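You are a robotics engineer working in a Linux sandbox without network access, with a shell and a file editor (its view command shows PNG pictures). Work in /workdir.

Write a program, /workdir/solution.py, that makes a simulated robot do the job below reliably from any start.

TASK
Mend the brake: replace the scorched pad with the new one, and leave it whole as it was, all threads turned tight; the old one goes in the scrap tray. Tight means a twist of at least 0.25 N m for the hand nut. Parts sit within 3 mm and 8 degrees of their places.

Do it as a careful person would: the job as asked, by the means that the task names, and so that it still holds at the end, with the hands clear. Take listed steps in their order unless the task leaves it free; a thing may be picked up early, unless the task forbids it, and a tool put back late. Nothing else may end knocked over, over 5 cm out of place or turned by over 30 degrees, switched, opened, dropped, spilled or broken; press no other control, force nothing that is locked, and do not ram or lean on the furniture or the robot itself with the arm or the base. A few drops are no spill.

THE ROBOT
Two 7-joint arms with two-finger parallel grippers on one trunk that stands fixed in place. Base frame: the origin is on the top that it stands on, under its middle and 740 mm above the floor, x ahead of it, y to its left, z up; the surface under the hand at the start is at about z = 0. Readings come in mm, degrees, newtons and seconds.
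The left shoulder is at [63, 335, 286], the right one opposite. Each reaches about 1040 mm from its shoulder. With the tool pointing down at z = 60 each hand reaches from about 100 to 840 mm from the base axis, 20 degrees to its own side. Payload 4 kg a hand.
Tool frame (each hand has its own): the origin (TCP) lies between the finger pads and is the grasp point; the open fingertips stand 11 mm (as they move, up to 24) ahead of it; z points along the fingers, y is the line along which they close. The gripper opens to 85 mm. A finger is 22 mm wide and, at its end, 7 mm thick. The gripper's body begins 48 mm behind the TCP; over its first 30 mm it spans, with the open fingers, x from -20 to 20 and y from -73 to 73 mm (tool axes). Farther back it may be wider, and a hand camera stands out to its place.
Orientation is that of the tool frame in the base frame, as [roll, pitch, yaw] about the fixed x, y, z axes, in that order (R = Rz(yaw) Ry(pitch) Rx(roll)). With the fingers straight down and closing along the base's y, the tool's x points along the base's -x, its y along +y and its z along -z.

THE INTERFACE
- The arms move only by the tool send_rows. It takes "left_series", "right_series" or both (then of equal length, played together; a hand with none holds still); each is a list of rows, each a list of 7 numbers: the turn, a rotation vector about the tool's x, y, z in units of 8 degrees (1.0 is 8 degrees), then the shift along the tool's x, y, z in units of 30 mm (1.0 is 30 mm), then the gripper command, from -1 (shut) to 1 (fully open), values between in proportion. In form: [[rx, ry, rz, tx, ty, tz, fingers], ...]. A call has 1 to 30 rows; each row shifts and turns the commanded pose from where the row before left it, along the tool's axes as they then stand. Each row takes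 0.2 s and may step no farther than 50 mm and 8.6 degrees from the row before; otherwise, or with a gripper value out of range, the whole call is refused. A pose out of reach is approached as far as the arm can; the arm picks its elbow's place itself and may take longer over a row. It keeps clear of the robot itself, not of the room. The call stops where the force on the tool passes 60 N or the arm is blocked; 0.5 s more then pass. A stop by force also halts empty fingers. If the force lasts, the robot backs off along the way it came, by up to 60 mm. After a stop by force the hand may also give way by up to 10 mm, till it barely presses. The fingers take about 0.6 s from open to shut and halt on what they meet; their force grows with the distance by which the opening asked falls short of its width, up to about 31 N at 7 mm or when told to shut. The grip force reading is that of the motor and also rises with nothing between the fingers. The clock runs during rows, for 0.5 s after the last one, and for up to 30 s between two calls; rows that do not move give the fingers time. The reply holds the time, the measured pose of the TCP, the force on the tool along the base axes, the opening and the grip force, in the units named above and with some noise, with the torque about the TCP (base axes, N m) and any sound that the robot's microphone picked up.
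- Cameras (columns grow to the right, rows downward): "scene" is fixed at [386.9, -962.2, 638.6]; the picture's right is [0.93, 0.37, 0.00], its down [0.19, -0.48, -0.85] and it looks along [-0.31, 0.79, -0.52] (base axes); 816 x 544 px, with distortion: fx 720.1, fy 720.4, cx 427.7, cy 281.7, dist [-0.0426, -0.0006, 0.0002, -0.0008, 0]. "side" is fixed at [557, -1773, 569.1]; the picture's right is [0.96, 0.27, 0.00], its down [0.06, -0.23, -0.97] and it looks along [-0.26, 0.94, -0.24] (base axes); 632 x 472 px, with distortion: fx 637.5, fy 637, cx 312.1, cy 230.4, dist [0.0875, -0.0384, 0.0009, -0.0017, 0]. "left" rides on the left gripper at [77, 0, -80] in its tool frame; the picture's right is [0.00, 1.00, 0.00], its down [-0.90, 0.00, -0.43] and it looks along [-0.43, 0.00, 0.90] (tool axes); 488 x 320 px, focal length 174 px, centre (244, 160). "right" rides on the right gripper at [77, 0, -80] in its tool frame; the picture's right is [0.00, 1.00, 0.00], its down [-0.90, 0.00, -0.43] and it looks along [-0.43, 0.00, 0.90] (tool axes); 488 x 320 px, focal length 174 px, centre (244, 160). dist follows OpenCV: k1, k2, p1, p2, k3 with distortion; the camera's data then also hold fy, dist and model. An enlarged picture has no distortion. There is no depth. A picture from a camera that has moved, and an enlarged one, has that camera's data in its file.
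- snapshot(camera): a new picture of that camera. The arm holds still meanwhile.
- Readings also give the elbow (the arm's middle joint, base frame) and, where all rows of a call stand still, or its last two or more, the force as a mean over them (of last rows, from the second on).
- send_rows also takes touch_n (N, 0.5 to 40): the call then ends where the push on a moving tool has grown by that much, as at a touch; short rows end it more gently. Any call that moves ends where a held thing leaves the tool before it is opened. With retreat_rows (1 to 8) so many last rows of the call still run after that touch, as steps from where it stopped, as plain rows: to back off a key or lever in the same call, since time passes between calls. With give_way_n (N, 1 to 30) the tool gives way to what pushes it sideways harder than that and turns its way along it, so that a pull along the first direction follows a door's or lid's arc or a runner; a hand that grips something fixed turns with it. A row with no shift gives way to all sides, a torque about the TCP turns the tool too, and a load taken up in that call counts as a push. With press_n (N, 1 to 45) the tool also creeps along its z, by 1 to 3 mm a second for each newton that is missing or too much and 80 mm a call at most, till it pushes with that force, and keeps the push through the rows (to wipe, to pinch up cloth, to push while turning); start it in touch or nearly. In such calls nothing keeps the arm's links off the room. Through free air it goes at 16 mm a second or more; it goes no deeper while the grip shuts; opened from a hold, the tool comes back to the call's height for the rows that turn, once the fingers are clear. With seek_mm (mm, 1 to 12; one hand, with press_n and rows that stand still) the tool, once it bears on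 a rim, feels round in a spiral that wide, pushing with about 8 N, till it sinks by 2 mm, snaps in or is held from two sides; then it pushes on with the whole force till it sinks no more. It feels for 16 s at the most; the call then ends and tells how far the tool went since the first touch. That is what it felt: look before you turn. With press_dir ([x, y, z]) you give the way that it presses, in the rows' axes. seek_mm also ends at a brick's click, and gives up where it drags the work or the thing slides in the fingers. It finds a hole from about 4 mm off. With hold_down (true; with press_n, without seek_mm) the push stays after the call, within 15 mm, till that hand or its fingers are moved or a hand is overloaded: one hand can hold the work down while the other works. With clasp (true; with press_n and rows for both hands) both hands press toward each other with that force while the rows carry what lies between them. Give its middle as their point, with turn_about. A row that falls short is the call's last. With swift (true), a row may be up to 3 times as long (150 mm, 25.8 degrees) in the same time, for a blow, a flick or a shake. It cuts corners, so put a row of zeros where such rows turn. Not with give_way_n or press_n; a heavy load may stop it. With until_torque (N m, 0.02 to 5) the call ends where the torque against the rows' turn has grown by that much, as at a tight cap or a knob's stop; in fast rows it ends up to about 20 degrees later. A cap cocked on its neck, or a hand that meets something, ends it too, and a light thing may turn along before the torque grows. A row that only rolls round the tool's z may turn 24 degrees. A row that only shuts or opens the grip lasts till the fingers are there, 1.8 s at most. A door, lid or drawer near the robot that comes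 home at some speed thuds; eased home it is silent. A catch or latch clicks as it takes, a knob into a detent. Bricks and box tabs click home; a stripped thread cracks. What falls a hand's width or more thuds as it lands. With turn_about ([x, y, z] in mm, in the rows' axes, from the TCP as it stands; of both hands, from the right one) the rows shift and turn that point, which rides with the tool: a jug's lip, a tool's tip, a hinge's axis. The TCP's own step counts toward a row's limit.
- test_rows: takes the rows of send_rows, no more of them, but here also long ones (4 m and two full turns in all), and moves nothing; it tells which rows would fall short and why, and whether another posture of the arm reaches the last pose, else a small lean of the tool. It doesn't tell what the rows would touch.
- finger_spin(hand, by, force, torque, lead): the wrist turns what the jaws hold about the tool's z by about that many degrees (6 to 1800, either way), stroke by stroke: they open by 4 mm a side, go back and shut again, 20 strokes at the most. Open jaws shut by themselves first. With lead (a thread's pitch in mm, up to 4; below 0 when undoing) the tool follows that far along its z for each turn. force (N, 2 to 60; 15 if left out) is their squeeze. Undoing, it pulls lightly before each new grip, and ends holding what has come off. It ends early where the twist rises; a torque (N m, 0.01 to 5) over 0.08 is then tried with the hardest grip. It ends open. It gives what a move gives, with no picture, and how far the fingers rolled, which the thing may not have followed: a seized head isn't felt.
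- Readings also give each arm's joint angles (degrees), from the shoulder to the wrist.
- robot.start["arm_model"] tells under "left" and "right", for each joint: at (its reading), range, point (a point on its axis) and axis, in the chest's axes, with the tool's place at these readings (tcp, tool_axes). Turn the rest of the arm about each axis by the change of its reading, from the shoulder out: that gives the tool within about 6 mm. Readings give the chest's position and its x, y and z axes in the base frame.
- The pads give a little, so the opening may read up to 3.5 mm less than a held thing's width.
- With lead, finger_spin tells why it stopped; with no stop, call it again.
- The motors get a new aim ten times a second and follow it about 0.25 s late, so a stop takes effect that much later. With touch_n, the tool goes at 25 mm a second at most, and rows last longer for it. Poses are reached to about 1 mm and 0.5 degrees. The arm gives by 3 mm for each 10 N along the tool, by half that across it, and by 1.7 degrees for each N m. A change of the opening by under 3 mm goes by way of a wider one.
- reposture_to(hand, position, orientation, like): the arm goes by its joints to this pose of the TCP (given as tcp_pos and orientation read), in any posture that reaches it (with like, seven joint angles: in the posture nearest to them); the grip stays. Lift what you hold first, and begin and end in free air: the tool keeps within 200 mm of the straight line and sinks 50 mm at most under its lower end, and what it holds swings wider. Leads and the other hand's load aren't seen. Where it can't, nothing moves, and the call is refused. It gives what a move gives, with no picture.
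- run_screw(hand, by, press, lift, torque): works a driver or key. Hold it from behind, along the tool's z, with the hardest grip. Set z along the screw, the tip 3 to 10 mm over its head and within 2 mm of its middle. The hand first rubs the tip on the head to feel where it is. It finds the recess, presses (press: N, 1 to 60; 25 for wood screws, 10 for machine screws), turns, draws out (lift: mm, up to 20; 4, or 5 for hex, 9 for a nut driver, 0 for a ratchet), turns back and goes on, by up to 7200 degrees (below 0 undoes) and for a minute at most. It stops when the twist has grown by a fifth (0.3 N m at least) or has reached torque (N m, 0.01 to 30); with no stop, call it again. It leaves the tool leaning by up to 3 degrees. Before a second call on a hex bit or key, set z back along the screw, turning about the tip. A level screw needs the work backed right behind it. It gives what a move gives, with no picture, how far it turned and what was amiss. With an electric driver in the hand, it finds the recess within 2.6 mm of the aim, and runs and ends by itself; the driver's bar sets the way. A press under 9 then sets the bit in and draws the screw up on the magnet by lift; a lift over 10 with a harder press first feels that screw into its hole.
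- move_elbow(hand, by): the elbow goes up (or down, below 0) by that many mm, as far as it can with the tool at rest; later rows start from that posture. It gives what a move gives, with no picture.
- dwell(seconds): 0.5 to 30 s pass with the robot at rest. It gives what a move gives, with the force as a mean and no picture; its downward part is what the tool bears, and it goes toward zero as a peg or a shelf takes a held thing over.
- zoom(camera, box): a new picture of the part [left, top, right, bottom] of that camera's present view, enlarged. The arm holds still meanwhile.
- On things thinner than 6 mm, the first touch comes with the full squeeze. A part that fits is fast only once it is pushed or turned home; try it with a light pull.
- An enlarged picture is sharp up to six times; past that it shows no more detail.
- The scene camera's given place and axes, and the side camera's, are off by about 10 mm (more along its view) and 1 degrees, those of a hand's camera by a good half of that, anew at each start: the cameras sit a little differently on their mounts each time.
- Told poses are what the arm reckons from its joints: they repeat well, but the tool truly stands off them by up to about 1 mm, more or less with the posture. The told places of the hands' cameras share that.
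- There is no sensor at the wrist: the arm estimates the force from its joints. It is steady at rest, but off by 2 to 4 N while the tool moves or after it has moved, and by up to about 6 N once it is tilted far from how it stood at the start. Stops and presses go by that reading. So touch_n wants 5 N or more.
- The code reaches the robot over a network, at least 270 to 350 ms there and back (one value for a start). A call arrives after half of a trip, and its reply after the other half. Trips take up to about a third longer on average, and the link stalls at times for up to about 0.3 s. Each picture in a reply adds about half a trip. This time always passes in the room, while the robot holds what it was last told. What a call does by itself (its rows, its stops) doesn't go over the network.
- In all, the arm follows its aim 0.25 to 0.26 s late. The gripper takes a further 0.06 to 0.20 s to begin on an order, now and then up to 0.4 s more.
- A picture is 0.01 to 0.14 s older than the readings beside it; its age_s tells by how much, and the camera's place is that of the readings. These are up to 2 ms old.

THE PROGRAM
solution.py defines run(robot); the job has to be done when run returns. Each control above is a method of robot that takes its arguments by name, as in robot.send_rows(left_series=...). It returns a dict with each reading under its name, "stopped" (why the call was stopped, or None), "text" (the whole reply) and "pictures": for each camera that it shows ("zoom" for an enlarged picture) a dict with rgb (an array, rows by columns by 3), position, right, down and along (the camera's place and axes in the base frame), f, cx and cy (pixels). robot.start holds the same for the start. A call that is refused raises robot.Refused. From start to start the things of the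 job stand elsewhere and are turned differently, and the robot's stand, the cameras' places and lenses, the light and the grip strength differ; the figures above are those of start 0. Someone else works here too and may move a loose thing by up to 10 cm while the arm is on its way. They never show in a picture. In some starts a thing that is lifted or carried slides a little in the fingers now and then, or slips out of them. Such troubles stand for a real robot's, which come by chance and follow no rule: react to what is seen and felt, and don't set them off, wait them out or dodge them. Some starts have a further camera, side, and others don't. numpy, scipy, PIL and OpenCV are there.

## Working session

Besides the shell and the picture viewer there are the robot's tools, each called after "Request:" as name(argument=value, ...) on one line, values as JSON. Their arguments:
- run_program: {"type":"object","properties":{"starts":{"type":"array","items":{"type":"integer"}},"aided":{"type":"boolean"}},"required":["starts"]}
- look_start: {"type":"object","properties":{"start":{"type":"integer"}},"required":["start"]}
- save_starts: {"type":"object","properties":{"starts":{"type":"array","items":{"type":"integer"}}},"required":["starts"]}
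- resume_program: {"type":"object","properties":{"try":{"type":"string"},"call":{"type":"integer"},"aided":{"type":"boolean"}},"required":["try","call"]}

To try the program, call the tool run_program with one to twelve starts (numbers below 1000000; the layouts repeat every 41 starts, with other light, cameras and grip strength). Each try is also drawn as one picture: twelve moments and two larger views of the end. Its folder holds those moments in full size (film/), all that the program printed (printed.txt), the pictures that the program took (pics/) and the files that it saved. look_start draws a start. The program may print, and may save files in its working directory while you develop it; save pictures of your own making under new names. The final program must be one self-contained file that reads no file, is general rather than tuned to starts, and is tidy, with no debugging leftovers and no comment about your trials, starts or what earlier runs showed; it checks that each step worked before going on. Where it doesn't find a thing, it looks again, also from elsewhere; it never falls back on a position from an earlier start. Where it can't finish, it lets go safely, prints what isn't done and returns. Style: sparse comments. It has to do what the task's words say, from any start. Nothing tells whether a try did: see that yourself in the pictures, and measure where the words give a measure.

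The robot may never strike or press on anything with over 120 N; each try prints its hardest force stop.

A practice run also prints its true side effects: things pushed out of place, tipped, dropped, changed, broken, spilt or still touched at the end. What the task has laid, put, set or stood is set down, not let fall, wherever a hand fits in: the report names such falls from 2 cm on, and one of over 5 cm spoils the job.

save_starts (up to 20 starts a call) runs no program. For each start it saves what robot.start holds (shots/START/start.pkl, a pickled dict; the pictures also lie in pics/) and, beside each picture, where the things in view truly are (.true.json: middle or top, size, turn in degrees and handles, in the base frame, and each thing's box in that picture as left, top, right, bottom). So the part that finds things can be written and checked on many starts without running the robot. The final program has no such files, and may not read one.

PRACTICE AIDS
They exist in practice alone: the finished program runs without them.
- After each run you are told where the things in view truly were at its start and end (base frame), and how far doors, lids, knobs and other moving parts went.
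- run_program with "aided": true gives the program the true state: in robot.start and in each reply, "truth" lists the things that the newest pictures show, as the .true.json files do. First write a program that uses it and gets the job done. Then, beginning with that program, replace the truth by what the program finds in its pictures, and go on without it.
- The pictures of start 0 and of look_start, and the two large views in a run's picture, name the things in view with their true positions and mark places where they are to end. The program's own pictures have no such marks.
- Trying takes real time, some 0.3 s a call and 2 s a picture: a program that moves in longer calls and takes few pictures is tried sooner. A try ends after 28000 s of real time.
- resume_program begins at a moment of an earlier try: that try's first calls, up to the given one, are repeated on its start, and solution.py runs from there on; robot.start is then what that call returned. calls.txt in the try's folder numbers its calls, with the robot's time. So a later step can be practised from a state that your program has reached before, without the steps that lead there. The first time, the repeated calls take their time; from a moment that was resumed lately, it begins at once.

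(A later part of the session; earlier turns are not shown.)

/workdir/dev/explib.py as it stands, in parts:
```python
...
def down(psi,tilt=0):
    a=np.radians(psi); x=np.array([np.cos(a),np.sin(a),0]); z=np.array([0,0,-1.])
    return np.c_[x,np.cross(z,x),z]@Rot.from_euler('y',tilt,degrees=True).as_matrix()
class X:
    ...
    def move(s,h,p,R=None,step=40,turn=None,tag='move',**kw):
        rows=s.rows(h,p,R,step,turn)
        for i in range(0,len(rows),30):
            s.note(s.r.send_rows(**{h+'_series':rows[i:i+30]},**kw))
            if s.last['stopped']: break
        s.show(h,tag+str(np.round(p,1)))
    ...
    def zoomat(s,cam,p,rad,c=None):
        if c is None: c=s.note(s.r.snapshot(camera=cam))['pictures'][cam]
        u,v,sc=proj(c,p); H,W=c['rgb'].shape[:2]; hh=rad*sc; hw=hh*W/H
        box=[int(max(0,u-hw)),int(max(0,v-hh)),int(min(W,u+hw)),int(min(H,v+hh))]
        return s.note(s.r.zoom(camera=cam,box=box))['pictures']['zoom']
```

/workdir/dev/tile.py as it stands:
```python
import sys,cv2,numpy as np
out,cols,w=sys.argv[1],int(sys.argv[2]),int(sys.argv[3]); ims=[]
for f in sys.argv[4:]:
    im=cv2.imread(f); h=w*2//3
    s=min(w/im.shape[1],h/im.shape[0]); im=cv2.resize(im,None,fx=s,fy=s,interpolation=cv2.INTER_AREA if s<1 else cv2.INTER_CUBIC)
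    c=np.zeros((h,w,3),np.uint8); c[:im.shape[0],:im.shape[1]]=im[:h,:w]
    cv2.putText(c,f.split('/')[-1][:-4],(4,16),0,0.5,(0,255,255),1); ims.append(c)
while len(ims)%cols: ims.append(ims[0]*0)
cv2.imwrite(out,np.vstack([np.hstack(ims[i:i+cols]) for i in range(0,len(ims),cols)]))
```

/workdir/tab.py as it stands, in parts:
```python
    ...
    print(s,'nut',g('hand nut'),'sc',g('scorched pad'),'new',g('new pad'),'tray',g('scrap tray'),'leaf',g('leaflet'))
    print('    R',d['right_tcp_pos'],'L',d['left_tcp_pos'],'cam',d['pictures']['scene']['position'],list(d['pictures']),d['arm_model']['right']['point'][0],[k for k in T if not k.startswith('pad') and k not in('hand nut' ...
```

```bash
cd /workdir; ls -dl --time-style=full-iso runs/*/calls.txt | tail -3; d=$(ls -d runs/* | tail -1); echo $d; sed 's/ q \[[^]]*\]//; s/None \[\]//' $d/printed.txt | cut -c1-210; ls $d/pics/*.png | xargs -n1 basename | tr '\n' ' '
```

```text
-rw-r--r-- 1 agent agent  521 1970-01-01 00:00:00.000000000 +0000 runs/007_start45/calls.txt
-rw-r--r-- 1 agent agent 2244 1970-01-01 00:00:00.000000000 +0000 runs/008_start4/calls.txt
-rw-r--r-- 1 agent agent 2354 1970-01-01 00:00:00.000000000 +0000 runs/008_start45/calls.txt
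runs/008_start45
move[ 300 -620  350] t 2.1 [301.1, -619.0, 350.7] [-180.0, 0.1, 179.9] F [-0.3, -0.1, 1.0] T [-0.3, 0.08, 0.04] w 85.1 0.1 
move[450 -60 380] t 3.5 [449.4, -60.2, 380.0] [180.0, 0.2, 179.9] F [1.6, 0.1, 0.2] T [0.08, 0.43, 0.0] w 85.1 0.0 
move[ 200 -150  330] t 5.8 [200.2, -149.4, 330.2] [179.9, 0.2, 180.0] F [0.0, 1.1, -1.1] T [-0.23, 0.11, 0.07] w 85.1 0.0 
zero t 7.5 [200.8, -150.4, 330.7] [-180.0, -0.2, -180.0] F [0.2, 0.3, -0.7] T [-0.16, 0.27, 0.01] w 85.1 0.0 
zero t 8.5 [200.8, -150.4, 330.6] [-180.0, -0.2, -180.0] F [-0.7, 0.0, -0.8] T [-0.06, 0.14, 0.04] w 85.1 0.1 
zero t 9.6 [200.8, -150.4, 330.6] [-180.0, -0.2, -180.0] F [-0.3, -0.3, -0.4] T [0.0, 0.19, 0.15] w 85.1 0.0 
+0.3x t 10.7 [200.8, -150.4, 330.6] [-180.0, -0.2, -180.0] F [-0.1, -0.4, -0.2] T [0.06, 0.25, 0.08] w 85.1 0.0 
+0.3x t 11.7 [200.8, -150.4, 330.6] [-180.0, -0.2, -180.0] F [0.3, -0.4, -0.5] T [-0.05, 0.3, 0.16] w 85.1 0.1 
+0.3x t 12.7 [199.0, -149.6, 330.6] [-180.0, -0.2, -180.0] F [0.5, 0.2, -0.4] T [0.11, 0.39, 0.14] w 85.1 0.1 
+0.3x t 13.8 [199.1, -149.7, 330.7] [-180.0, -0.2, -180.0] F [0.5, 0.1, 0.3] T [0.16, 0.42, 0.19] w 85.1 0.1 
+0.3x t 14.8 [199.1, -149.7, 330.7] [-180.0, -0.2, -180.0] F [0.8, -0.6, 0.0] T [0.24, 0.34, 0.13] w 85.1 0.1 
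move[ 212.2 -282.8  200. ] t 17.4 [212.2, -283.0, 200.4] [179.9, 0.1, -119.6] F [-1.1, 1.3, 0.3] T [-0.02, 0.02, -0.12] w 85.1 0.2 
   truth {'name': 'hand nut', 'centre': [212.0, -283.0, 102.0], 'size': [42.0, 41.0, 18.0], 'yaw': -45.0, 'tilt': 0, 'foot_top_z': [93.0, 111.0]}
move[ 212.2 -282.8  170. ] t 21.1 [212.5, -283.0, 170.0] [180.0, 0.0, -30.4] F [1.4, 1.5, 0.9] T [-0.17, 0.45, 0.09] w 85.1 0.1 
move[ 212.2 -282.8  170. ] t 25.0 [211.8, -283.0, 170.0] [179.8, 0.0, 59.9] F [1.4, 0.1, -0.6] T [0.14, 0.42, -0.07] w 85.1 0.1 
move[ 212.2 -282.8  130. ] t 27.4 [212.7, -282.4, 129.8] [-179.7, 0.0, 19.8] F [0.0, 0.3, 0.4] T [0.06, 0.14, 0.11] w 56.2 0.0 
move[ 212.2 -282.8  117. ] t 28.7 [211.3, -282.8, 118.1] [179.7, 0.0, 20.5] F [-0.4, 0.4, 1.0] T [0.03, 0.15, 0.09] w 56.2 0.1 
move[ 212.2 -282.8  117. ] t 31.7 [213.8, -282.9, 116.3] [179.7, 0.2, -60.5] F [-1.0, -1.2, -2.1] T [0.21, 0.15, 0.01] w 56.2 0.0 
move[ 212.2 -282.8  117. ] t 34.5 [211.9, -282.3, 117.4] [-179.8, 0.2, -139.9] F [0.3, -0.2, 0.0] T [0.17, 0.14, -0.27] w 56.2 0.0 
undo0 t 38.8 [212.0, -282.8, 118.5] [179.9, -0.1, 40.5] F [-0.1, -0.1, 1.3] T [0.12, 0.23, 0.14] w 41.4 30.4 
ret t 42.4 [212.4, -283.1, 118.9] [-179.8, 0.1, -140.0] F [-0.9, -0.5, 1.1] T [0.13, 0.1, 0.06] w 54.3 0.1 
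undo1 t 46.1 [212.0, -282.6, 119.4] [179.7, 0.1, 40.5] F [1.5, 2.3, -1.4] T [-0.2, 0.21, 0.16] w 41.4 30.6 
ret t 49.8 [212.0, -282.7, 120.0] [-179.9, 0.3, -139.8] F [0.5, 0.9, -1.0] T [-0.1, 0.17, -0.06] w 54.3 0.0 
undo2 t 53.4 [211.9, -282.8, 120.3] [179.8, -0.1, 40.5] F [0.3, 1.9, -0.5] T [0.27, 0.14, -0.13] w 41.4 30.6 
ret t 56.9 [212.5, -283.2, 120.0] [-179.6, 0.2, -139.9] F [-0.8, 0.6, -0.5] T [-0.05, 0.14, -0.01] w 54.3 0.1 
undo3 t 60.7 [211.9, -282.8, 120.5] [179.9, 0.0, 40.2] F [0.1, 1.1, -1.2] T [-0.1, 0.17, 0.08] w 41.4 30.5 
ret t 64.5 [211.7, -282.8, 121.1] [-179.9, 0.0, -139.7] F [-0.9, 0.3, -0.9] T [0.06, -0.04, -0.02] w 54.3 0.0 
undo4 t 68.0 [212.0, -282.7, 121.7] [179.8, 0.1, 40.5] F [1.7, 2.0, -1.7] T [-0.11, 0.28, -0.03] w 41.4 30.4 
ret t 71.7 [211.5, -283.0, 121.6] [-179.7, 0.2, -139.5] F [-0.1, -0.9, -1.3] T [0.28, 0.15, 0.1] w 54.3 0.1 
undo5 t 75.2 [212.2, -282.8, 122.5] [179.9, -0.1, 40.6] F [0.9, 1.3, 0.2] T [-0.19, 0.31, -0.01] w 41.4 30.2 
ret t 79.2 [211.8, -283.0, 121.7] [-179.7, 0.1, -139.7] F [0.9, 1.1, 0.6] T [-0.11, 0.28, 0.04] w 54.3 0.1 
undo6 t 82.9 [212.1, -282.5, 123.7] [179.8, 0.0, 40.4] F [0.8, 0.1, -1.0] T [0.43, 0.03, 0.03] w 41.4 30.5 
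ret t 86.6 [212.0, -283.1, 123.0] [-179.6, 0.1, -139.9] F [-0.4, 1.0, -0.5] T [0.05, 0.24, 0.01] w 54.3 0.1 
undo7 t 90.4 [212.3, -282.7, 123.6] [180.0, -0.1, 40.7] F [3.5, 3.6, -1.2] T [-0.21, 0.09, -0.16] w 41.4 31.4 
ret t 94.1 [211.5, -282.7, 124.1] [-179.7, 0.1, -139.7] F [0.1, -0.9, -0.3] T [0.24, 0.22, 0.02] w 54.3 0.1 
undo8 t 97.7 [211.8, -282.9, 124.9] [-179.9, -0.2, 40.3] F [1.9, 0.6, 0.8] T [0.33, 0.25, 0.04] w 41.4 31.0 
ret t 101.4 [212.2, -282.7, 125.2] [-179.8, 0.1, -139.8] F [0.6, -0.3, 0.0] T [0.16, 0.25, -0.11] w 54.3 0.0 
undo9 t 105.1 [212.0, -282.7, 125.6] [179.9, -0.1, 40.8] F [3.0, 1.5, -2.0] T [0.03, 0.29, -0.09] w 41.0 30.3 
ret t 108.8 [212.2, -282.4, 125.6] [180.0, 0.1, -139.8] F [-1.2, -0.2, -0.3] T [0.07, 0.2, -0.08] w 54.3 0.0 
undo10 t 112.6 [212.1, -282.7, 126.5] [179.8, -0.2, 40.6] F [2.7, -0.5, 0.0] T [0.46, 0.37, 0.01] w 41.0 30.1 
pull t 114.4 [212.1, -282.7, 126.5] [179.8, -0.2, 40.5] F [4.0, -1.5, -6.4] T [0.23, 0.24, -0.03] w 41.0 30.5 
back t 115.6 [212.1, -282.7, 126.5] [179.8, -0.2, 40.5] F [2.8, 0.8, 0.1] T [0.2, 0.12, -0.07] w 41.0 30.4 
ret t 119.2 [210.9, -282.4, 126.0] [-179.9, 0.1, -139.8] F [-1.4, 0.9, 2.0] T [-0.2, 0.06, 0.16] w 54.0 0.0 
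undo11 t 123.0 [212.0, -282.6, 127.4] [179.9, 0.0, 40.4] F [2.4, 1.6, 0.1] T [0.29, 0.38, 0.04] w 41.0 30.9 
pull t 124.8 [211.9, -282.6, 127.5] [179.9, -0.3, 40.5] F [2.1, 0.2, -6.9] T [-0.09, 0.12, -0.03] w 41.0 30.7 
back t 126.0 [211.9, -282.6, 127.5] [-180.0, -0.3, 40.4] F [1.3, 1.7, -0.1] T [-0.05, 0.01, 0.0] w 41.0 30.9 
ret t 129.9 [212.4, -282.4, 126.8] [-179.8, -0.1, -139.9] F [-1.1, 0.9, -0.1] T [-0.08, 0.1, -0.18] w 54.0 0.0 
undo12 t 133.6 [211.9, -282.6, 128.4] [180.0, -0.2, 40.6] F [2.6, 1.8, -1.2] T [0.19, 0.07, 0.04] w 41.0 30.6 
pull t 135.4 [211.5, -282.8, 131.5] [-179.9, -0.1, 40.3] F [0.8, 1.8, -1.5] T [-0.42, 0.24, -0.02] w 41.0 30.6 
move[ 212.2 -282.8  150. ] t 136.7 [212.5, -282.4, 150.2] [-179.9, 0.0, 40.3] F [1.0, -0.8, -2.9] T [0.18, 0.49, -0.02] w 41.0 30.9 
   truth {'name': 'hand nut', 'centre': [212.0, -283.0, 134.0], 'size': [42.0, 41.0, 18.0], 'yaw': 140.0, 'tilt': 1, 'foot_top_z': [125.0, 143.0]}
move[ 212.2 -282.8  150. ] t 140.2 [211.5, -282.6, 150.7] [180.0, -0.1, -40.1] F [0.3, 0.9, -2.7] T [-0.16, 0.32, -0.01] w 41.0 30.5 
move[ 212.2 -282.8  150. ] t 143.0 [213.1, -282.6, 149.5] [-179.7, -0.2, -118.8] F [-0.5, 0.0, 1.0] T [0.08, 0.11, 0.14] w 41.0 30.7 
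move[ 345. -245.  149.] t 144.8 [345.2, -245.8, 148.7] [179.9, 0.2, -119.2] F [-0.5, 1.7, 1.4] T [-0.37, 0.18, 0.12] w 41.0 30.6 
move[ 345. -245.   32.] t 146.3 [344.7, -244.4, 32.1] [-179.9, 0.0, -118.7] F [-0.3, 1.3, -1.4] T [-0.27, 0.17, 0.08] w 41.0 31.0 
   truth {'name': 'hand nut', 'centre': [345.0, -243.0, 16.0], 'size': [42.0, 41.0, 18.0], 'yaw': -19.0, 'tilt': 1, 'foot_top_z': [7.0, 25.0]}
move[ 345. -245.   21.] t 148.8 [345.2, -245.4, 25.2] [180.0, 0.0, -119.2] F [-1.4, 0.5, 0.3] T [-0.18, -0.14, -0.03] w 41.0 30.8 stopped in row 4 (left hand): the force on the tool changed by as much as was as
grip58 t 150.2 [345.3, -245.4, 25.2] [180.0, 0.1, -119.2] F [-1.2, 0.1, 2.0] T [0.01, -0.01, 0.03] w 58.1 0.1 
move[ 345. -245.   90.] t 151.6 [344.7, -244.4, 89.7] [-179.9, 0.0, -119.2] F [0.8, -0.3, -1.2] T [-0.14, 0.23, 0.15] w 58.1 0.0 
   truth {'name': 'hand nut', 'centre': [346.0, -245.0, 9.0], 'size': [42.0, 41.0, 18.0], 'yaw': -19.0, 'tilt': 0, 'foot_top_z': [0.0, 18.0]}
move[ 345. -245.  150.] t 153.5 [345.5, -245.1, 150.1] [-180.0, 0.1, -118.7] F [1.7, 2.0, 0.6] T [-0.35, 0.48, -0.08] w 58.1 0.0 
move[ 212.2 -282.8  150. ] t 155.1 [212.3, -283.1, 150.3] [-179.9, 0.0, -118.7] F [0.5, 0.1, 0.0] T [0.16, 0.3, 0.08] w 55.9 0.0 
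   truth {'name': 'thrust collar', 'centre': [212.0, -283.0, 88.0], 'size': [40.0, 38.0, 10.0], 'yaw': -45.0, 'tilt': 0, 'foot_top_z': [83.0, 93.0]}
move[ 212.2 -282.8  107. ] t 157.1 [211.6, -282.8, 106.6] [179.9, 0.0, -119.3] F [0.2, 0.2, 0.0] T [-0.33, 0.17, 0.09] w 55.9 0.0 
grip0 t 159.4 [211.8, -282.8, 107.3] [179.9, -0.1, -119.2] F [0.0, -0.9, 1.7] T [0.09, 0.27, 0.08] w 38.4 30.6 
move[ 212.2 -282.8  149. ] t 161.6 [212.0, -282.1, 148.7] [179.9, -0.1, -119.3] F [-0.3, -0.2, -1.3] T [0.18, 0.29, 0.13] w 38.4 30.8 
   truth {'name': 'thrust collar', 'centre': [212.0, -282.0, 130.0], 'size': [40.0, 38.0, 10.0], 'yaw': -46.0, 'tilt': 0, 'foot_top_z': [125.0, 135.0]}
move[ 400. -275.  149.] t 164.1 [399.4, -275.4, 149.0] [179.7, -0.2, -118.9] F [-1.6, -0.9, -0.7] T [0.14, 0.01, 0.0] w 38.4 30.3 
move[ 400. -275.   32.] t 165.6 [401.1, -274.9, 32.7] [-179.6, 0.0, -118.9] F [0.0, 0.5, -0.4] T [-0.09, 0.26, -0.04] w 38.4 30.6 
   truth {'name': 'thrust collar', 'centre': [401.0, -274.0, 12.0], 'size': [40.0, 38.0, 10.0], 'yaw': -45.0, 'tilt': 0, 'foot_top_z': [7.0, 18.0]}
move[ 400. -275.   21.] t 168.1 [401.2, -275.5, 24.2] [-179.9, 0.3, -118.8] F [0.3, 1.7, 0.3] T [-0.1, 0.27, 0.2] w 38.4 30.3 stopped in row 4 (left hand): the force on the tool changed by as much as was asked;
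grip56 t 169.3 [400.5, -274.8, 24.4] [-179.9, 0.3, -118.8] F [-0.5, 1.7, 0.7] T [-0.16, -0.01, 0.1] w 56.2 0.1 
move[ 400. -275.   90.] t 170.6 [400.2, -275.1, 90.3] [180.0, -0.2, -119.4] F [0.8, 0.7, -0.6] T [-0.03, 0.43, 0.07] w 56.2 0.1 
   truth {'name': 'thrust collar', 'centre': [401.0, -275.0, 5.0], 'size': [40.0, 38.0, 10.0], 'yaw': -45.0, 'tilt': 0, 'foot_top_z': [0.0, 10.0]}
move[ 400. -275.  150.] t 172.3 [400.2, -274.8, 148.8] [179.8, 0.1, -118.8] F [-0.3, 0.0, -1.5] T [0.31, 0.02, 0.0] w 56.2 0.1 
move[ 212.2 -282.8  150. ] t 174.1 [212.2, -282.9, 150.4] [180.0, 0.1, -118.8] F [1.2, -0.2, 0.2] T [0.03, 0.28, 0.23] w 51.7 0.1 
   truth {'name': 'brake spring', 'centre': [212.0, -283.0, 73.0], 'size': [35.0, 33.0, 20.0], 'yaw': -45.0, 'tilt': 0, 'foot_top_z': [63.0, 83.0]}
move[ 212.2 -282.8   88.5] t 176.5 [212.2, -283.1, 88.5] [-180.0, -0.1, -119.2] F [-0.1, 0.5, -1.8] T [0.01, 0.02, 0.2] w 51.7 0.1 
grip0 t 178.4 [212.3, -283.1, 88.4] [-180.0, 0.0, -119.1] F [0.4, -0.4, -0.9] T [0.07, 0.24, 0.01] w 33.4 30.0 
move[ 212.2 -282.8  150.5] t 181.0 [212.5, -282.8, 149.9] [-180.0, 0.0, -119.1] F [-0.5, -0.4, 0.0] T [0.07, 0.07, 0.09] w 33.4 30.8 
   truth {'name': 'brake spring', 'centre': [213.0, -283.0, 135.0], 'size': [35.0, 33.0, 20.0], 'yaw': -45.0, 'tilt': 0, 'foot_top_z': [125.0, 145.0]}
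move[110.  -60.  150.5] t 183.8 [108.9, -59.7, 150.9] [-180.0, 0.0, -119.1] F [-0.5, -1.5, -2.2] T [0.18, -0.05, -0.04] w 33.4 30.8 
move[110.  -60.   33.5] t 185.2 [110.7, -60.9, 33.7] [-180.0, -0.1, -119.1] F [-1.1, -0.4, -1.4] T [0.29, 0.22, 0.11] w 33.4 30.9 
   truth {'name': 'brake spring', 'centre': [111.0, -61.0, 18.0], 'size': [35.0, 33.0, 20.0], 'yaw': -45.0, 'tilt': 0, 'foot_top_z': [8.0, 28.0]}
move[110.  -60.   22.5] t 188.0 [109.8, -60.2, 25.4] [-180.0, 0.0, -118.6] F [-0.2, 1.5, -2.8] T [-0.15, 0.34, 0.03] w 33.4 30.7 stopped in row 4 (left hand): the force on the tool changed by as much as was ask
grip51 t 189.4 [109.7, -60.2, 25.4] [-180.0, 0.0, -118.6] F [-0.2, 0.7, -3.1] T [-0.12, 0.42, 0.03] w 51.7 0.0 
move[110. -60.  90.] t 190.7 [110.8, -60.1, 90.4] [-179.9, -0.2, -119.1] F [0.5, -0.1, -1.5] T [0.03, 0.25, 0.06] w 51.7 0.1 
   truth {'name': 'brake spring', 'centre': [110.0, -60.0, 10.0], 'size': [35.0, 33.0, 20.0], 'yaw': -45.0, 'tilt': 0, 'foot_top_z': [0.0, 20.0]}
move[110. -60. 150.] t 192.4 [109.8, -59.7, 149.9] [-179.9, -0.1, -119.1] F [0.6, 0.9, -1.4] T [-0.1, 0.31, 0.18] w 51.7 0.0 
move[ 212.2 -282.8  150. ] t 194.7 [211.8, -283.7, 148.5] [179.5, 0.5, -119.1] F [-1.6, -1.2, 0.5] T [0.26, 0.06, -0.05] w 53.6 0.0 
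   truth {'name': 'pressure plate', 'centre': [212.0, -283.0, 53.0], 'size': [120.0, 120.0, 21.0], 'yaw': -45.0, 'tilt': 0, 'foot_top_z': [42.0, 63.0]}
move[ 212.2 -282.8   72. ] t 197.2 [212.7, -283.1, 71.9] [-179.6, -0.2, -118.7] F [1.0, 0.8, 0.6] T [-0.06, 0.41, 0.1] w 53.6 0.0 
grip0 t 199.1 [212.3, -282.8, 71.8] [-179.7, -0.2, -118.7] F [-2.1, 1.1, -0.3] T [-0.06, 0.35, 0.06] w 36.5 30.5 
move[ 212.2 -282.8  155. ] t 201.9 [213.2, -282.4, 154.9] [-180.0, 0.1, -119.0] F [0.9, -0.1, -6.6] T [0.08, 0.35, -0.12] w 36.1 30.6 
   truth {'name': 'pressure plate', 'centre': [213.0, -283.0, 136.0], 'size': [120.0, 120.0, 21.0], 'yaw': -47.0, 'tilt': 0, 'foot_top_z': [125.0, 147.0]}
move[  95. -160.  155.] t 203.6 [188.1, -257.0, 154.6] [179.9, 0.1, -119.1] F [-0.1, -0.2, -6.0] T [0.18, 0.33, -0.19] w 36.1 30.8 None ['left hand out of reach, approached as far as the arm can: row 2 (row 2: 
move[  95. -160.   38.] t 204.6 [188.1, -257.0, 155.0] [179.9, 0.1, -119.1] F [0.4, -0.3, -6.0] T [0.15, 0.35, -0.05] w 36.1 31.0 None ['left hand out of reach, approached as far as the arm can: row 1 (row 1: t
   truth {'name': 'pressure plate', 'centre': [188.0, -257.0, 136.0], 'size': [120.0, 120.0, 21.0], 'yaw': -47.0, 'tilt': 0, 'foot_top_z': [124.0, 147.0]}
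move[  95. -160.   27.] t 208.4 [188.1, -257.0, 154.9] [179.9, 0.1, -119.1] F [0.9, 0.7, -5.7] T [0.11, 0.3, -0.07] w 36.1 31.3 None ['left hand out of reach, approached as far as the arm can: row 1 (row 1: the
grip54 t 209.7 [188.2, -257.2, 155.1] [180.0, 0.1, -119.1] F [0.6, 1.2, -0.1] T [0.02, 0.04, 0.09] w 54.0 0.1 
move[  95. -160.   90.] t 210.7 [188.1, -257.0, 154.6] [179.9, 0.1, -119.1] F [-0.1, 0.4, -0.9] T [0.03, 0.0, 0.15] w 54.0 0.1 None ['left hand out of reach, approached as far as the arm can: row 1 (row 1: the 
   truth {'name': 'pressure plate', 'centre': [107.0, -150.0, 11.0], 'size': [120.0, 120.0, 21.0], 'yaw': 119.0, 'tilt': 180, 'foot_top_z': [0.0, 21.0]}
move[  95. -160.  150.] t 212.3 [188.1, -257.1, 154.7] [179.9, 0.1, -119.1] F [-0.8, 0.2, -1.4] T [-0.03, -0.02, 0.18] w 54.0 0.0 None ['left hand out of reach, approached as far as the arm can: row 1 (row 1: t
move[ 212.2 -282.8  150. ] t 213.8 [211.9, -282.4, 149.9] [-179.8, 0.0, -119.1] F [-0.7, -1.0, -0.6] T [0.09, 0.1, 0.15] w 84.7 0.0 
   truth {'name': 'scorched pad', 'centre': [201.0, -326.0, 32.0], 'size': [28.0, 28.0, 20.0], 'yaw': -45.0, 'tilt': 0, 'foot_top_z': [22.0, 42.0]}
move[ 212.2 -282.8  150. ] t 218.2 [211.7, -282.8, 149.9] [179.9, -0.2, -29.9] F [0.3, 1.1, 0.1] T [-0.05, 0.15, -0.01] w 84.7 0.1 
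move[ 300 -300  220] t 221.9 [300.3, -300.1, 219.5] [179.7, 0.0, -119.2] F [0.4, 2.4, 0.9] T [-0.33, 0.17, 0.0] w 84.7 0.1 
{'name': 'new pad', 'centre': [368.0, -346.0, 10.0], 'size': [28.0, 28.0, 20.0], 'yaw': 86.0, 'tilt': 0, 'foot_top_z': [0.0, 20.0]}
{'name': 'pad', 'centre': [170.0, -294.0, 32.0], 'size': [28.0, 28.0, 20.0], 'yaw': -45.0, 'tilt': 0, 'foot_top_z': [22.0, 42.0]}
{'name': 'pressure plate', 'centre': [107.0, -150.0, 11.0], 'size': [120.0, 120.0, 21.0], 'yaw': 119.0, 'tilt': 180, 'foot_top_z': [0.0, 21.0]}
{'name': 'brake spring', 'centre': [110.0, -60.0, 10.0], 'size': [35.0, 33.0, 20.0], 'yaw': -45.0, 'tilt': 0, 'foot_top_z': [0.0, 20.0]}
{'name': 'thrust collar', 'centre': [401.0, -275.0, 5.0], 'size': [40.0, 38.0, 10.0], 'yaw': -45.0, 'tilt': 0, 'foot_top_z': [0.0, 10.0]}
{'name': 'hand nut', 'centre': [346.0, -244.0, 9.0], 'size': [42.0, 41.0, 18.0], 'yaw': -19.0, 'tilt': 0, 'foot_top_z': [0.0, 18.0]}
{'name': 'scorched pad', 'centre': [201.0, -326.0, 32.0], 'size': [28.0, 28.0, 20.0], 'yaw': -45.0, 'tilt': 0, 'foot_top_z': [22.0, 42.0]}
{'name': 'leaflet', 'centre': [381.0, -88.0, 133.0], 'size': [420.0, 193.0, 265.0], 'yaw': -29.0, 'tilt': 0, 'foot_top_z': [0.0, 265.0]}
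{'name': 'scrap tray', 'centre': [467.0, -453.0, 15.0], 'size': [120.0, 100.0, 30.0], 'yaw': -45.0, 'tilt': 0, 'foot_top_z': [0.0, 30.0]}
000_left.png 000_right.png 000_scene.png 000_side.png 005_left.png 017_zoom.png 019_zoom.png 022_zoom.png 073_zoom.png 079_zoom.png 084_zoom.png 087_zoom.png 090_zoom.png 093_zoom.png 096_zoom.png 101_zoom.png 104_zoom.png 108_zoom.png 110_zoom.png 113_zoom.png 118_zoom.png 121_zoom.png 125_zoom.png 127_zoom.png 130_zoom.png 137_zoom.png 140_zoom.png 141_zoom.png 143_zoom.png 146_left.png 147_zoom.png 148_zoom.png 
```

```bash
cd /workdir; d=runs/008_start45/pics; python3 dev/tile.py pics/t.png 4 420 $(for n in 005_left 017_zoom 073_zoom 079_zoom 084_zoom 087_zoom 090_zoom 093_zoom 101_zoom 104_zoom 108_zoom 110_zoom 118_zoom 121_zoom 125_zoom 127_zoom 140_zoom 141_zoom 143_zoom 148_zoom; do echo $d/$n.png; done)
```

```text
(no output)
```

View /workdir/pics/t.png

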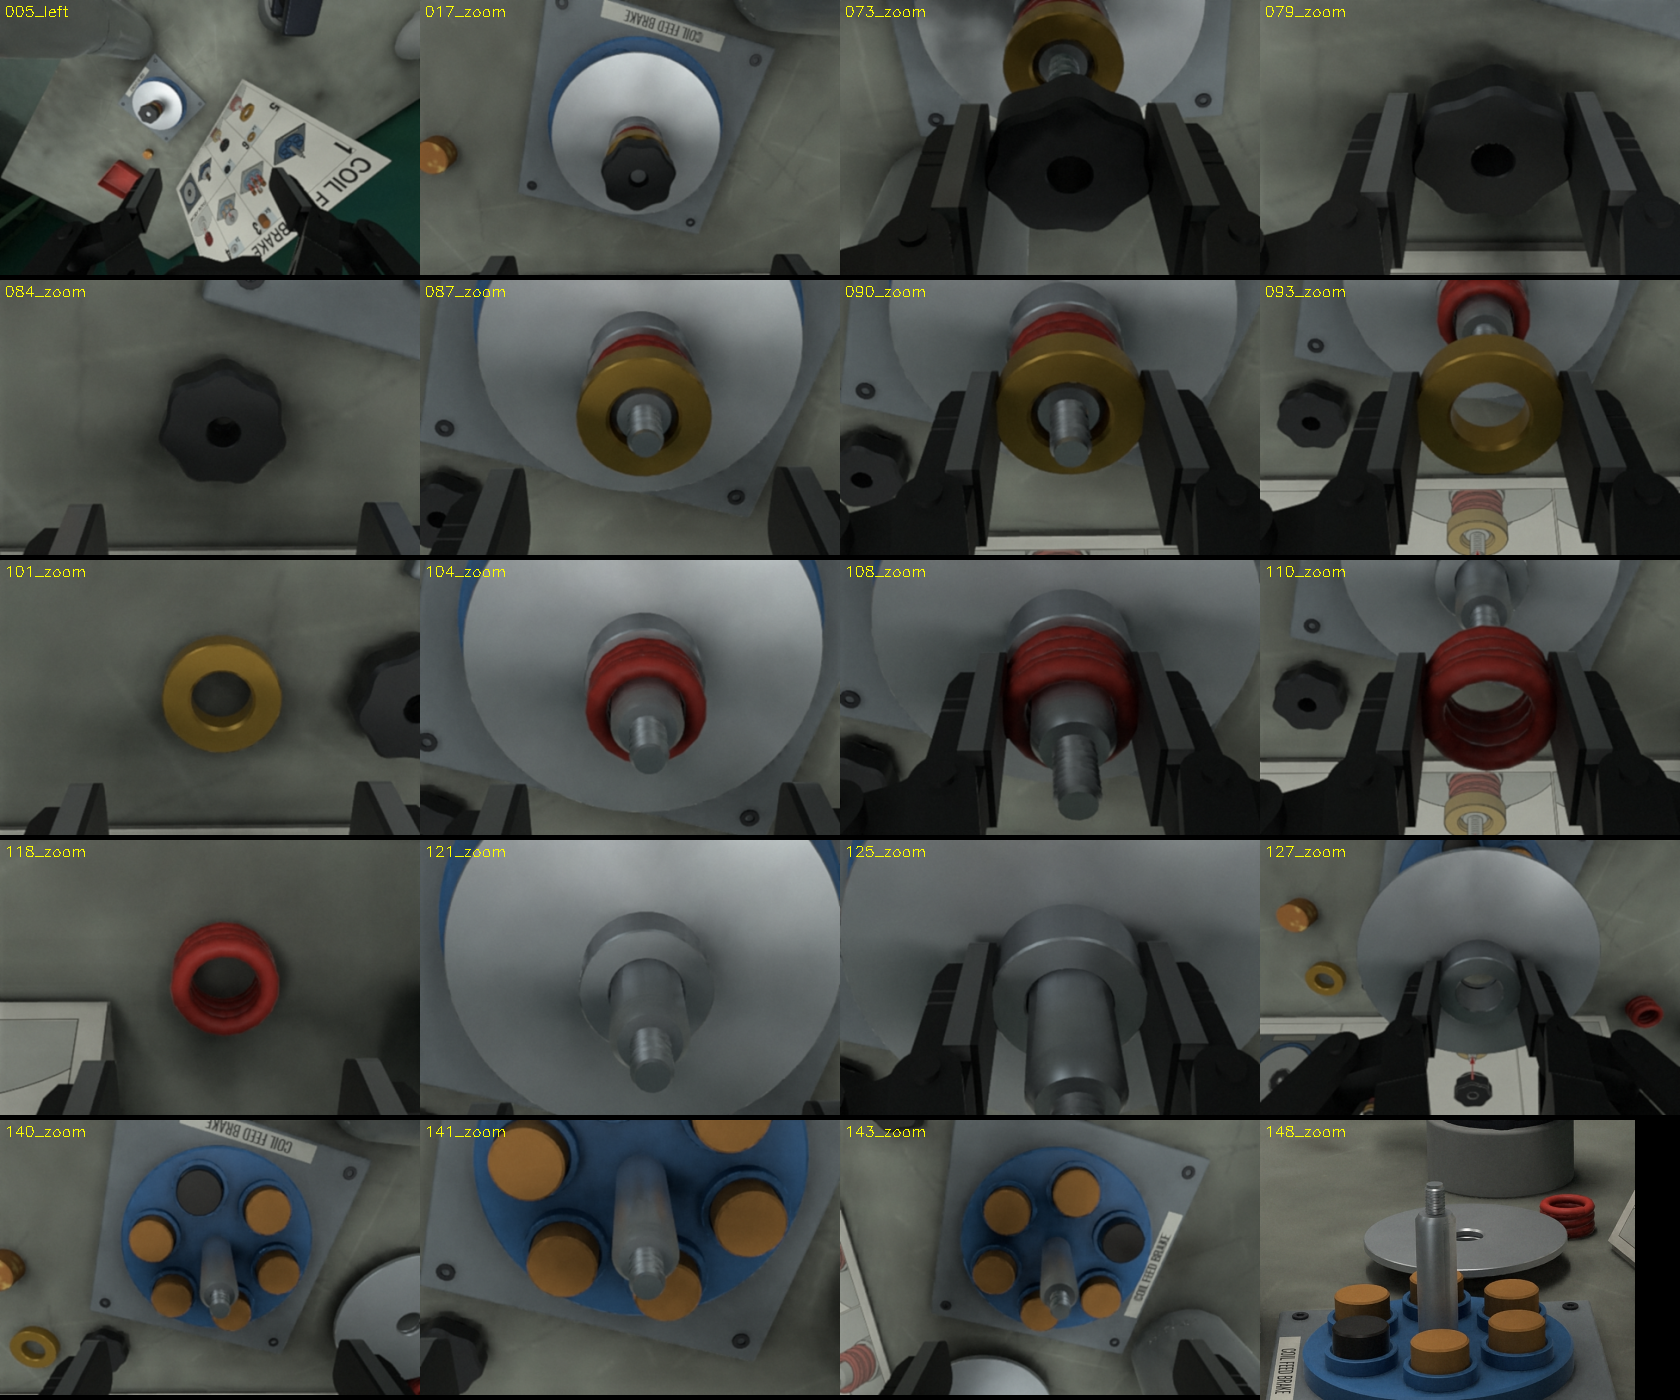

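```bash
cd /workdir; cat > dev/e3.py <<'E'
def aim(eye,target):
    # tool pose whose camera stands at eye and looks at target
    a=np.array(target,float)-eye; a/=np.linalg.norm(a)
    r=np.cross(a,[0,0,1.]); r/=np.linalg.norm(r); d=np.cross(a,r)
    return r,d,a
def run(robot):
    x=X(robot); sd=robot.start['pictures']['side']; sc=robot.start['pictures']['scene']
    p=np.array([350,-560,90.]); v=p-sd['position']; az=np.degrees(np.arctan2(v[1],v[0]))
    print('az',az,sd['position'])
    x.move('left',[450,200,380],down(180))
    x.move('right',[350,-560,200],down(-120))
    out=[]
    for psi,w in ((az-270,85),(az-180,85),(az-180,36),(az-90,36)):
        x.g['right']=w/42.5-1
        x.move('right',p,down(psi))
        z=x.zoomat('side',p+[0,0,150],200,sd); out.append((z,x.last))
        z=x.zoomat('side',p+[0,0,60],100,sd); out.append((z,x.last))
    x.move('right',[300,-620,350],down(-60))
    for P,psi in (([250,20,300],180),([180,150,280],-135),([200,-140,290],150)):
        x.move('left',P,down(psi,0)); x.move('left',P,down(psi,45))
        out.append((robot.snapshot(camera='left')['pictures']['left'],x.last))
        x.move('left',P,down(psi,0))
    pickle.dump(out,open('shape.pkl','wb'))
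E
cat dev/explib.py dev/e3.py > solution.py
```

```text
(no output)
```

Request:
run_program(starts=[45])

```text
start 45: the program ran to its end; ended at 43 s after 27 calls; force stops 0; side effects: none; picture: runs/009_start45/film.png
truly, at the start (base frame, mm): new pad middle [368.0, -346.0, 10.0], turned 86.0 degrees; pad middle [243.0, -314.0, 32.0], turned -45.0 degrees; pad middle [255.0, -272.0, 32.0], turned -45.0 degrees; pressure plate middle [212.0, -283.0, 52.0], turned -45.0 degrees; brake spring middle [212.0, -283.0, 73.0], turned -45.0 degrees; thrust collar middle [212.0, -283.0, 88.0], turned -45.0 degrees; hand nut middle [212.0, -283.0, 102.0], turned -45.0 degrees; scorched pad middle [201.0, -325.0, 32.0], turned -45.0 degrees; scrap tray top [467.0, -453.0, 4.0], turned -45.0 degrees; leaflet middle [381.0, -88.0, 133.0], turned -29.0 degrees; scrap tray middle [467.0, -453.0, 15.0], turned -45.0 degrees
truly, at the end (base frame, mm): new pad middle [368.0, -346.0, 10.0], turned 86.0 degrees; pad middle [243.0, -314.0, 32.0], turned -45.0 degrees; pad middle [255.0, -272.0, 32.0], turned -45.0 degrees; pressure plate middle [212.0, -283.0, 52.0], turned -45.0 degrees; brake spring middle [212.0, -283.0, 73.0], turned -45.0 degrees; thrust collar middle [212.0, -283.0, 88.0], turned -45.0 degrees; hand nut middle [212.0, -283.0, 102.0], turned -45.0 degrees; scorched pad middle [201.0, -325.0, 32.0], turned -45.0 degrees; scrap tray top [467.0, -453.0, 4.0], turned -45.0 degrees; leaflet middle [381.0, -88.0, 133.0], turned -29.0 degrees; scrap tray middle [467.0, -453.0, 15.0], turned -45.0 degrees
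 t 24.4 [250.5, 21.5, 301.2] [-179.7, -0.1, 179.7] F [-1.5, -0.3, -1.3] T [0.1, -0.04, -0.08] w 85.1 0.0 q [44.3, 9.1, -16.0, 98.2, 2.4, 72.9, 119.5] None ['stops so far: 1']
move[250  20 300] t 26.5 [250.4, 20.4, 300.6] [179.9, -45.2, 180.0] F [-0.3, -2.9, -0.9] T [0.45, 0.05, -0.17] w 85.1 0.0 q [28.8, 33.2, -13.6, 80.4, -21.8, 101.9, 139.7] None ['stops so far: 1']
move[250  20 300] t 29.0 [250.2, 20.1, 299.7] [-179.9, 0.1, -179.8] F [0.8, 0.1, -0.2] T [-0.02, 0.09, 0.15] w 85.1 0.0 q [45.4, 9.3, -15.2, 98.1, 2.6, 72.8, 118.6] None ['stops so far: 1']
move[180 150 280] t 31.0 [179.3, 150.4, 279.8] [-179.8, -0.1, -134.8] F [1.2, 0.4, -0.8] T [0.03, 0.34, -0.01] w 85.1 0.0 q [43.5, -10.9, -10.0, 121.1, -2.1, 69.5, 82.2] None ['stops so far: 1']
move[180 150 280] t 33.1 [175.5, 146.8, 283.8] [-179.2, -34.1, -137.4] F [0.8, 1.5, -3.4] T [-0.46, 0.48, -0.03] w 85.1 0.0 q [34.2, -3.2, 19.0, 125.0, -28.5, 78.5, 132.7] stopped in row 6 (left hand): the arm was blocked (forearm on something outside); the commanded pose is now the measured one ['the left forearm leant on something, up to 40 N', 'hardest press of base, trunk or arm so far: 34 N', 'stops so far: 2', 'stopped in row 6 (left hand): the arm was blocked (forearm on something outside); the commanded pose is now the measured one']
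move[180 150 280] t 35.4 [181.6, 150.5, 279.8] [180.0, 0.3, -134.9] F [-0.7, 0.0, -0.9] T [0.14, 0.02, -0.08] w 85.1 0.0 q [43.5, -10.5, -10.0, 120.8, -1.6, 69.6, 82.1] None ['the left forearm leant on something, up to 19 N', 'hardest press of base, trunk or arm so far: 34 N', 'stops so far: 2']
move[ 200 -140  290] t 38.5 [200.7, -139.7, 290.2] [-179.9, -0.1, 149.9] F [-0.4, 0.4, -0.7] T [-0.07, 0.17, 0.08] w 85.1 0.0 q [58.6, 27.8, -24.0, 75.6, 11.1, 78.9, 127.8] None ['hardest press of base, trunk or arm so far: 34 N', 'stops so far: 2']
move[ 200 -140  290] t 40.7 [200.2, -139.7, 289.8] [-179.8, -39.1, 149.9] F [1.0, -0.6, -0.5] T [0.14, 0.27, 0.1] w 85.1 0.0 q [50.4, 56.2, -38.2, 39.8, 1.3, 117.5, 128.8] None ['left hand out of reach, approached as far as the arm can: row 6 (row 6: joint 6 at its end (1 is at the shoulder); short by 0.0 mm and 6.0 degrees)', 'hardest press of base, trunk or arm so far: 34 N', 'stops so far: 2']
move[ 200 -140  290] t 43.0 [200.0, -139.6, 289.8] [-179.9, 0.0, 150.1] F [-0.8, -0.5, -2.3] T [-0.02, 0.07, 0.0] w 85.1 0.1 q [52.2, 30.0, -35.8, 75.4, 17.2, 79.9, 122.6] None ['hardest press of base, trunk or arm so far: 34 N', 'stops so far: 2']
```

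```bash
cd /workdir; d=$(ls -d runs/* | tail -1); ls $d; cut -c1-100,180-330 $d/printed.txt | head -8
```

```text
calls.txt
film
film.png
pics
printed.txt
shape.pkl
solution.py
az 142.66320878131856 [ 828.1 -924.7  383.9]
move[450 200 380] t 2.2 [451.8, 94.6, 364.7] [-179.2, -0.4, 177.0] F [-3.1, -3.7, -1.8] T [0.23, 0.1 8 (left hand): the arm was blocked (hand on something outside); the commanded pose is now the measured one ['the left forearm leant on something, up t
move[ 350 -560  200] t 4.8 [349.2, -560.2, 199.6] [179.9, 0.1, -120.0] F [-0.8, 0.7, -0.4] T [-0.34,tops so far: 1']
move[ 350. -560.   90.] t 6.2 [350.4, -560.5, 90.1] [179.8, -0.3, -127.6] F [-0.6, -1.3, 0.0] T [-0.ne ['stops so far: 1']
move[ 350. -560.   90.] t 10.4 [350.2, -560.3, 90.4] [-179.7, -0.3, -37.2] F [0.3, -0.4, -0.3] T [-0e ['stops so far: 1']
move[ 350. -560.   90.] t 12.9 [349.6, -559.8, 90.1] [-180.0, -0.1, -37.2] F [-1.2, -0.5, -1.1] T [0['stops so far: 1']
move[ 350. -560.   90.] t 17.2 [349.6, -559.9, 89.8] [-179.8, 0.3, 52.7] F [0.2, 0.1, -0.1] T [-0.18stops so far: 1']
move[ 300 -620  350] t 22.2 [299.8, -621.2, 349.8] [-179.6, -0.1, -60.1] F [-0.1, 0.4, -1.3] T [-0.1['stops so far: 1']
```

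```bash
cd /workdir; cat > dev/shape.py <<'E'
import pickle,numpy as np,cv2
from scipy.spatial.transform import Rotation as Rot
out=pickle.load(open('runs/009_start45/shape.pkl','rb'))
def proj(c,P):
    d=P-c['position']; z=d@c['along']
    return np.stack([c['cx']+c['f']*(d@c['right'])/z, c['cy']+c['f']*(d@c['down'])/z],-1)
ims=[]
for i,ax in ((0,0),(2,1),(4,1),(6,0)):
    c,r=out[i]; p=np.array(r['right_tcp_pos']); R=Rot.from_euler('xyz',r['right_orientation'],degrees=True).as_matrix()
    a,b=np.meshgrid(np.arange(-130,130,.625),np.arange(-380,50,.625))
    P=p+a[...,None]*R[:,ax]+b[...,None]*R[:,2]; uv=proj(c,P).astype(np.float32)
    im=cv2.remap(c['rgb'][:,:,::-1],uv[...,0],uv[...,1],cv2.INTER_CUBIC); im=(255*(im/255.)**0.6).astype(np.uint8).copy()
    for k in range(-100,101,50):
        u=int((k+130)*1.6); cv2.line(im,(u,0),(u,im.shape[0]),(0,255,255),1); cv2.putText(im,'xy'[ax]+str(k),(u+2,12),0,.4,(0,0,255))
    for k in range(-350,50,50):
        v=int((k+380)*1.6); cv2.line(im,(0,v),(im.shape[1],v),(0,255,255),1); cv2.putText(im,str(k),(2,v-2),0,.4,(0,0,255))
    ims.append(im)
top=np.hstack(ims)
row=np.hstack([cv2.resize((255*(o[0]['rgb'][:,:,::-1]/255.)**.7).astype(np.uint8),(top.shape[1]//3,364)) for o in out[8:]])
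cv2.imwrite('pics/t.png',np.vstack([top[:,:row.shape[1]],row]))
E
python3 dev/shape.py
```

```text
(no output)
```

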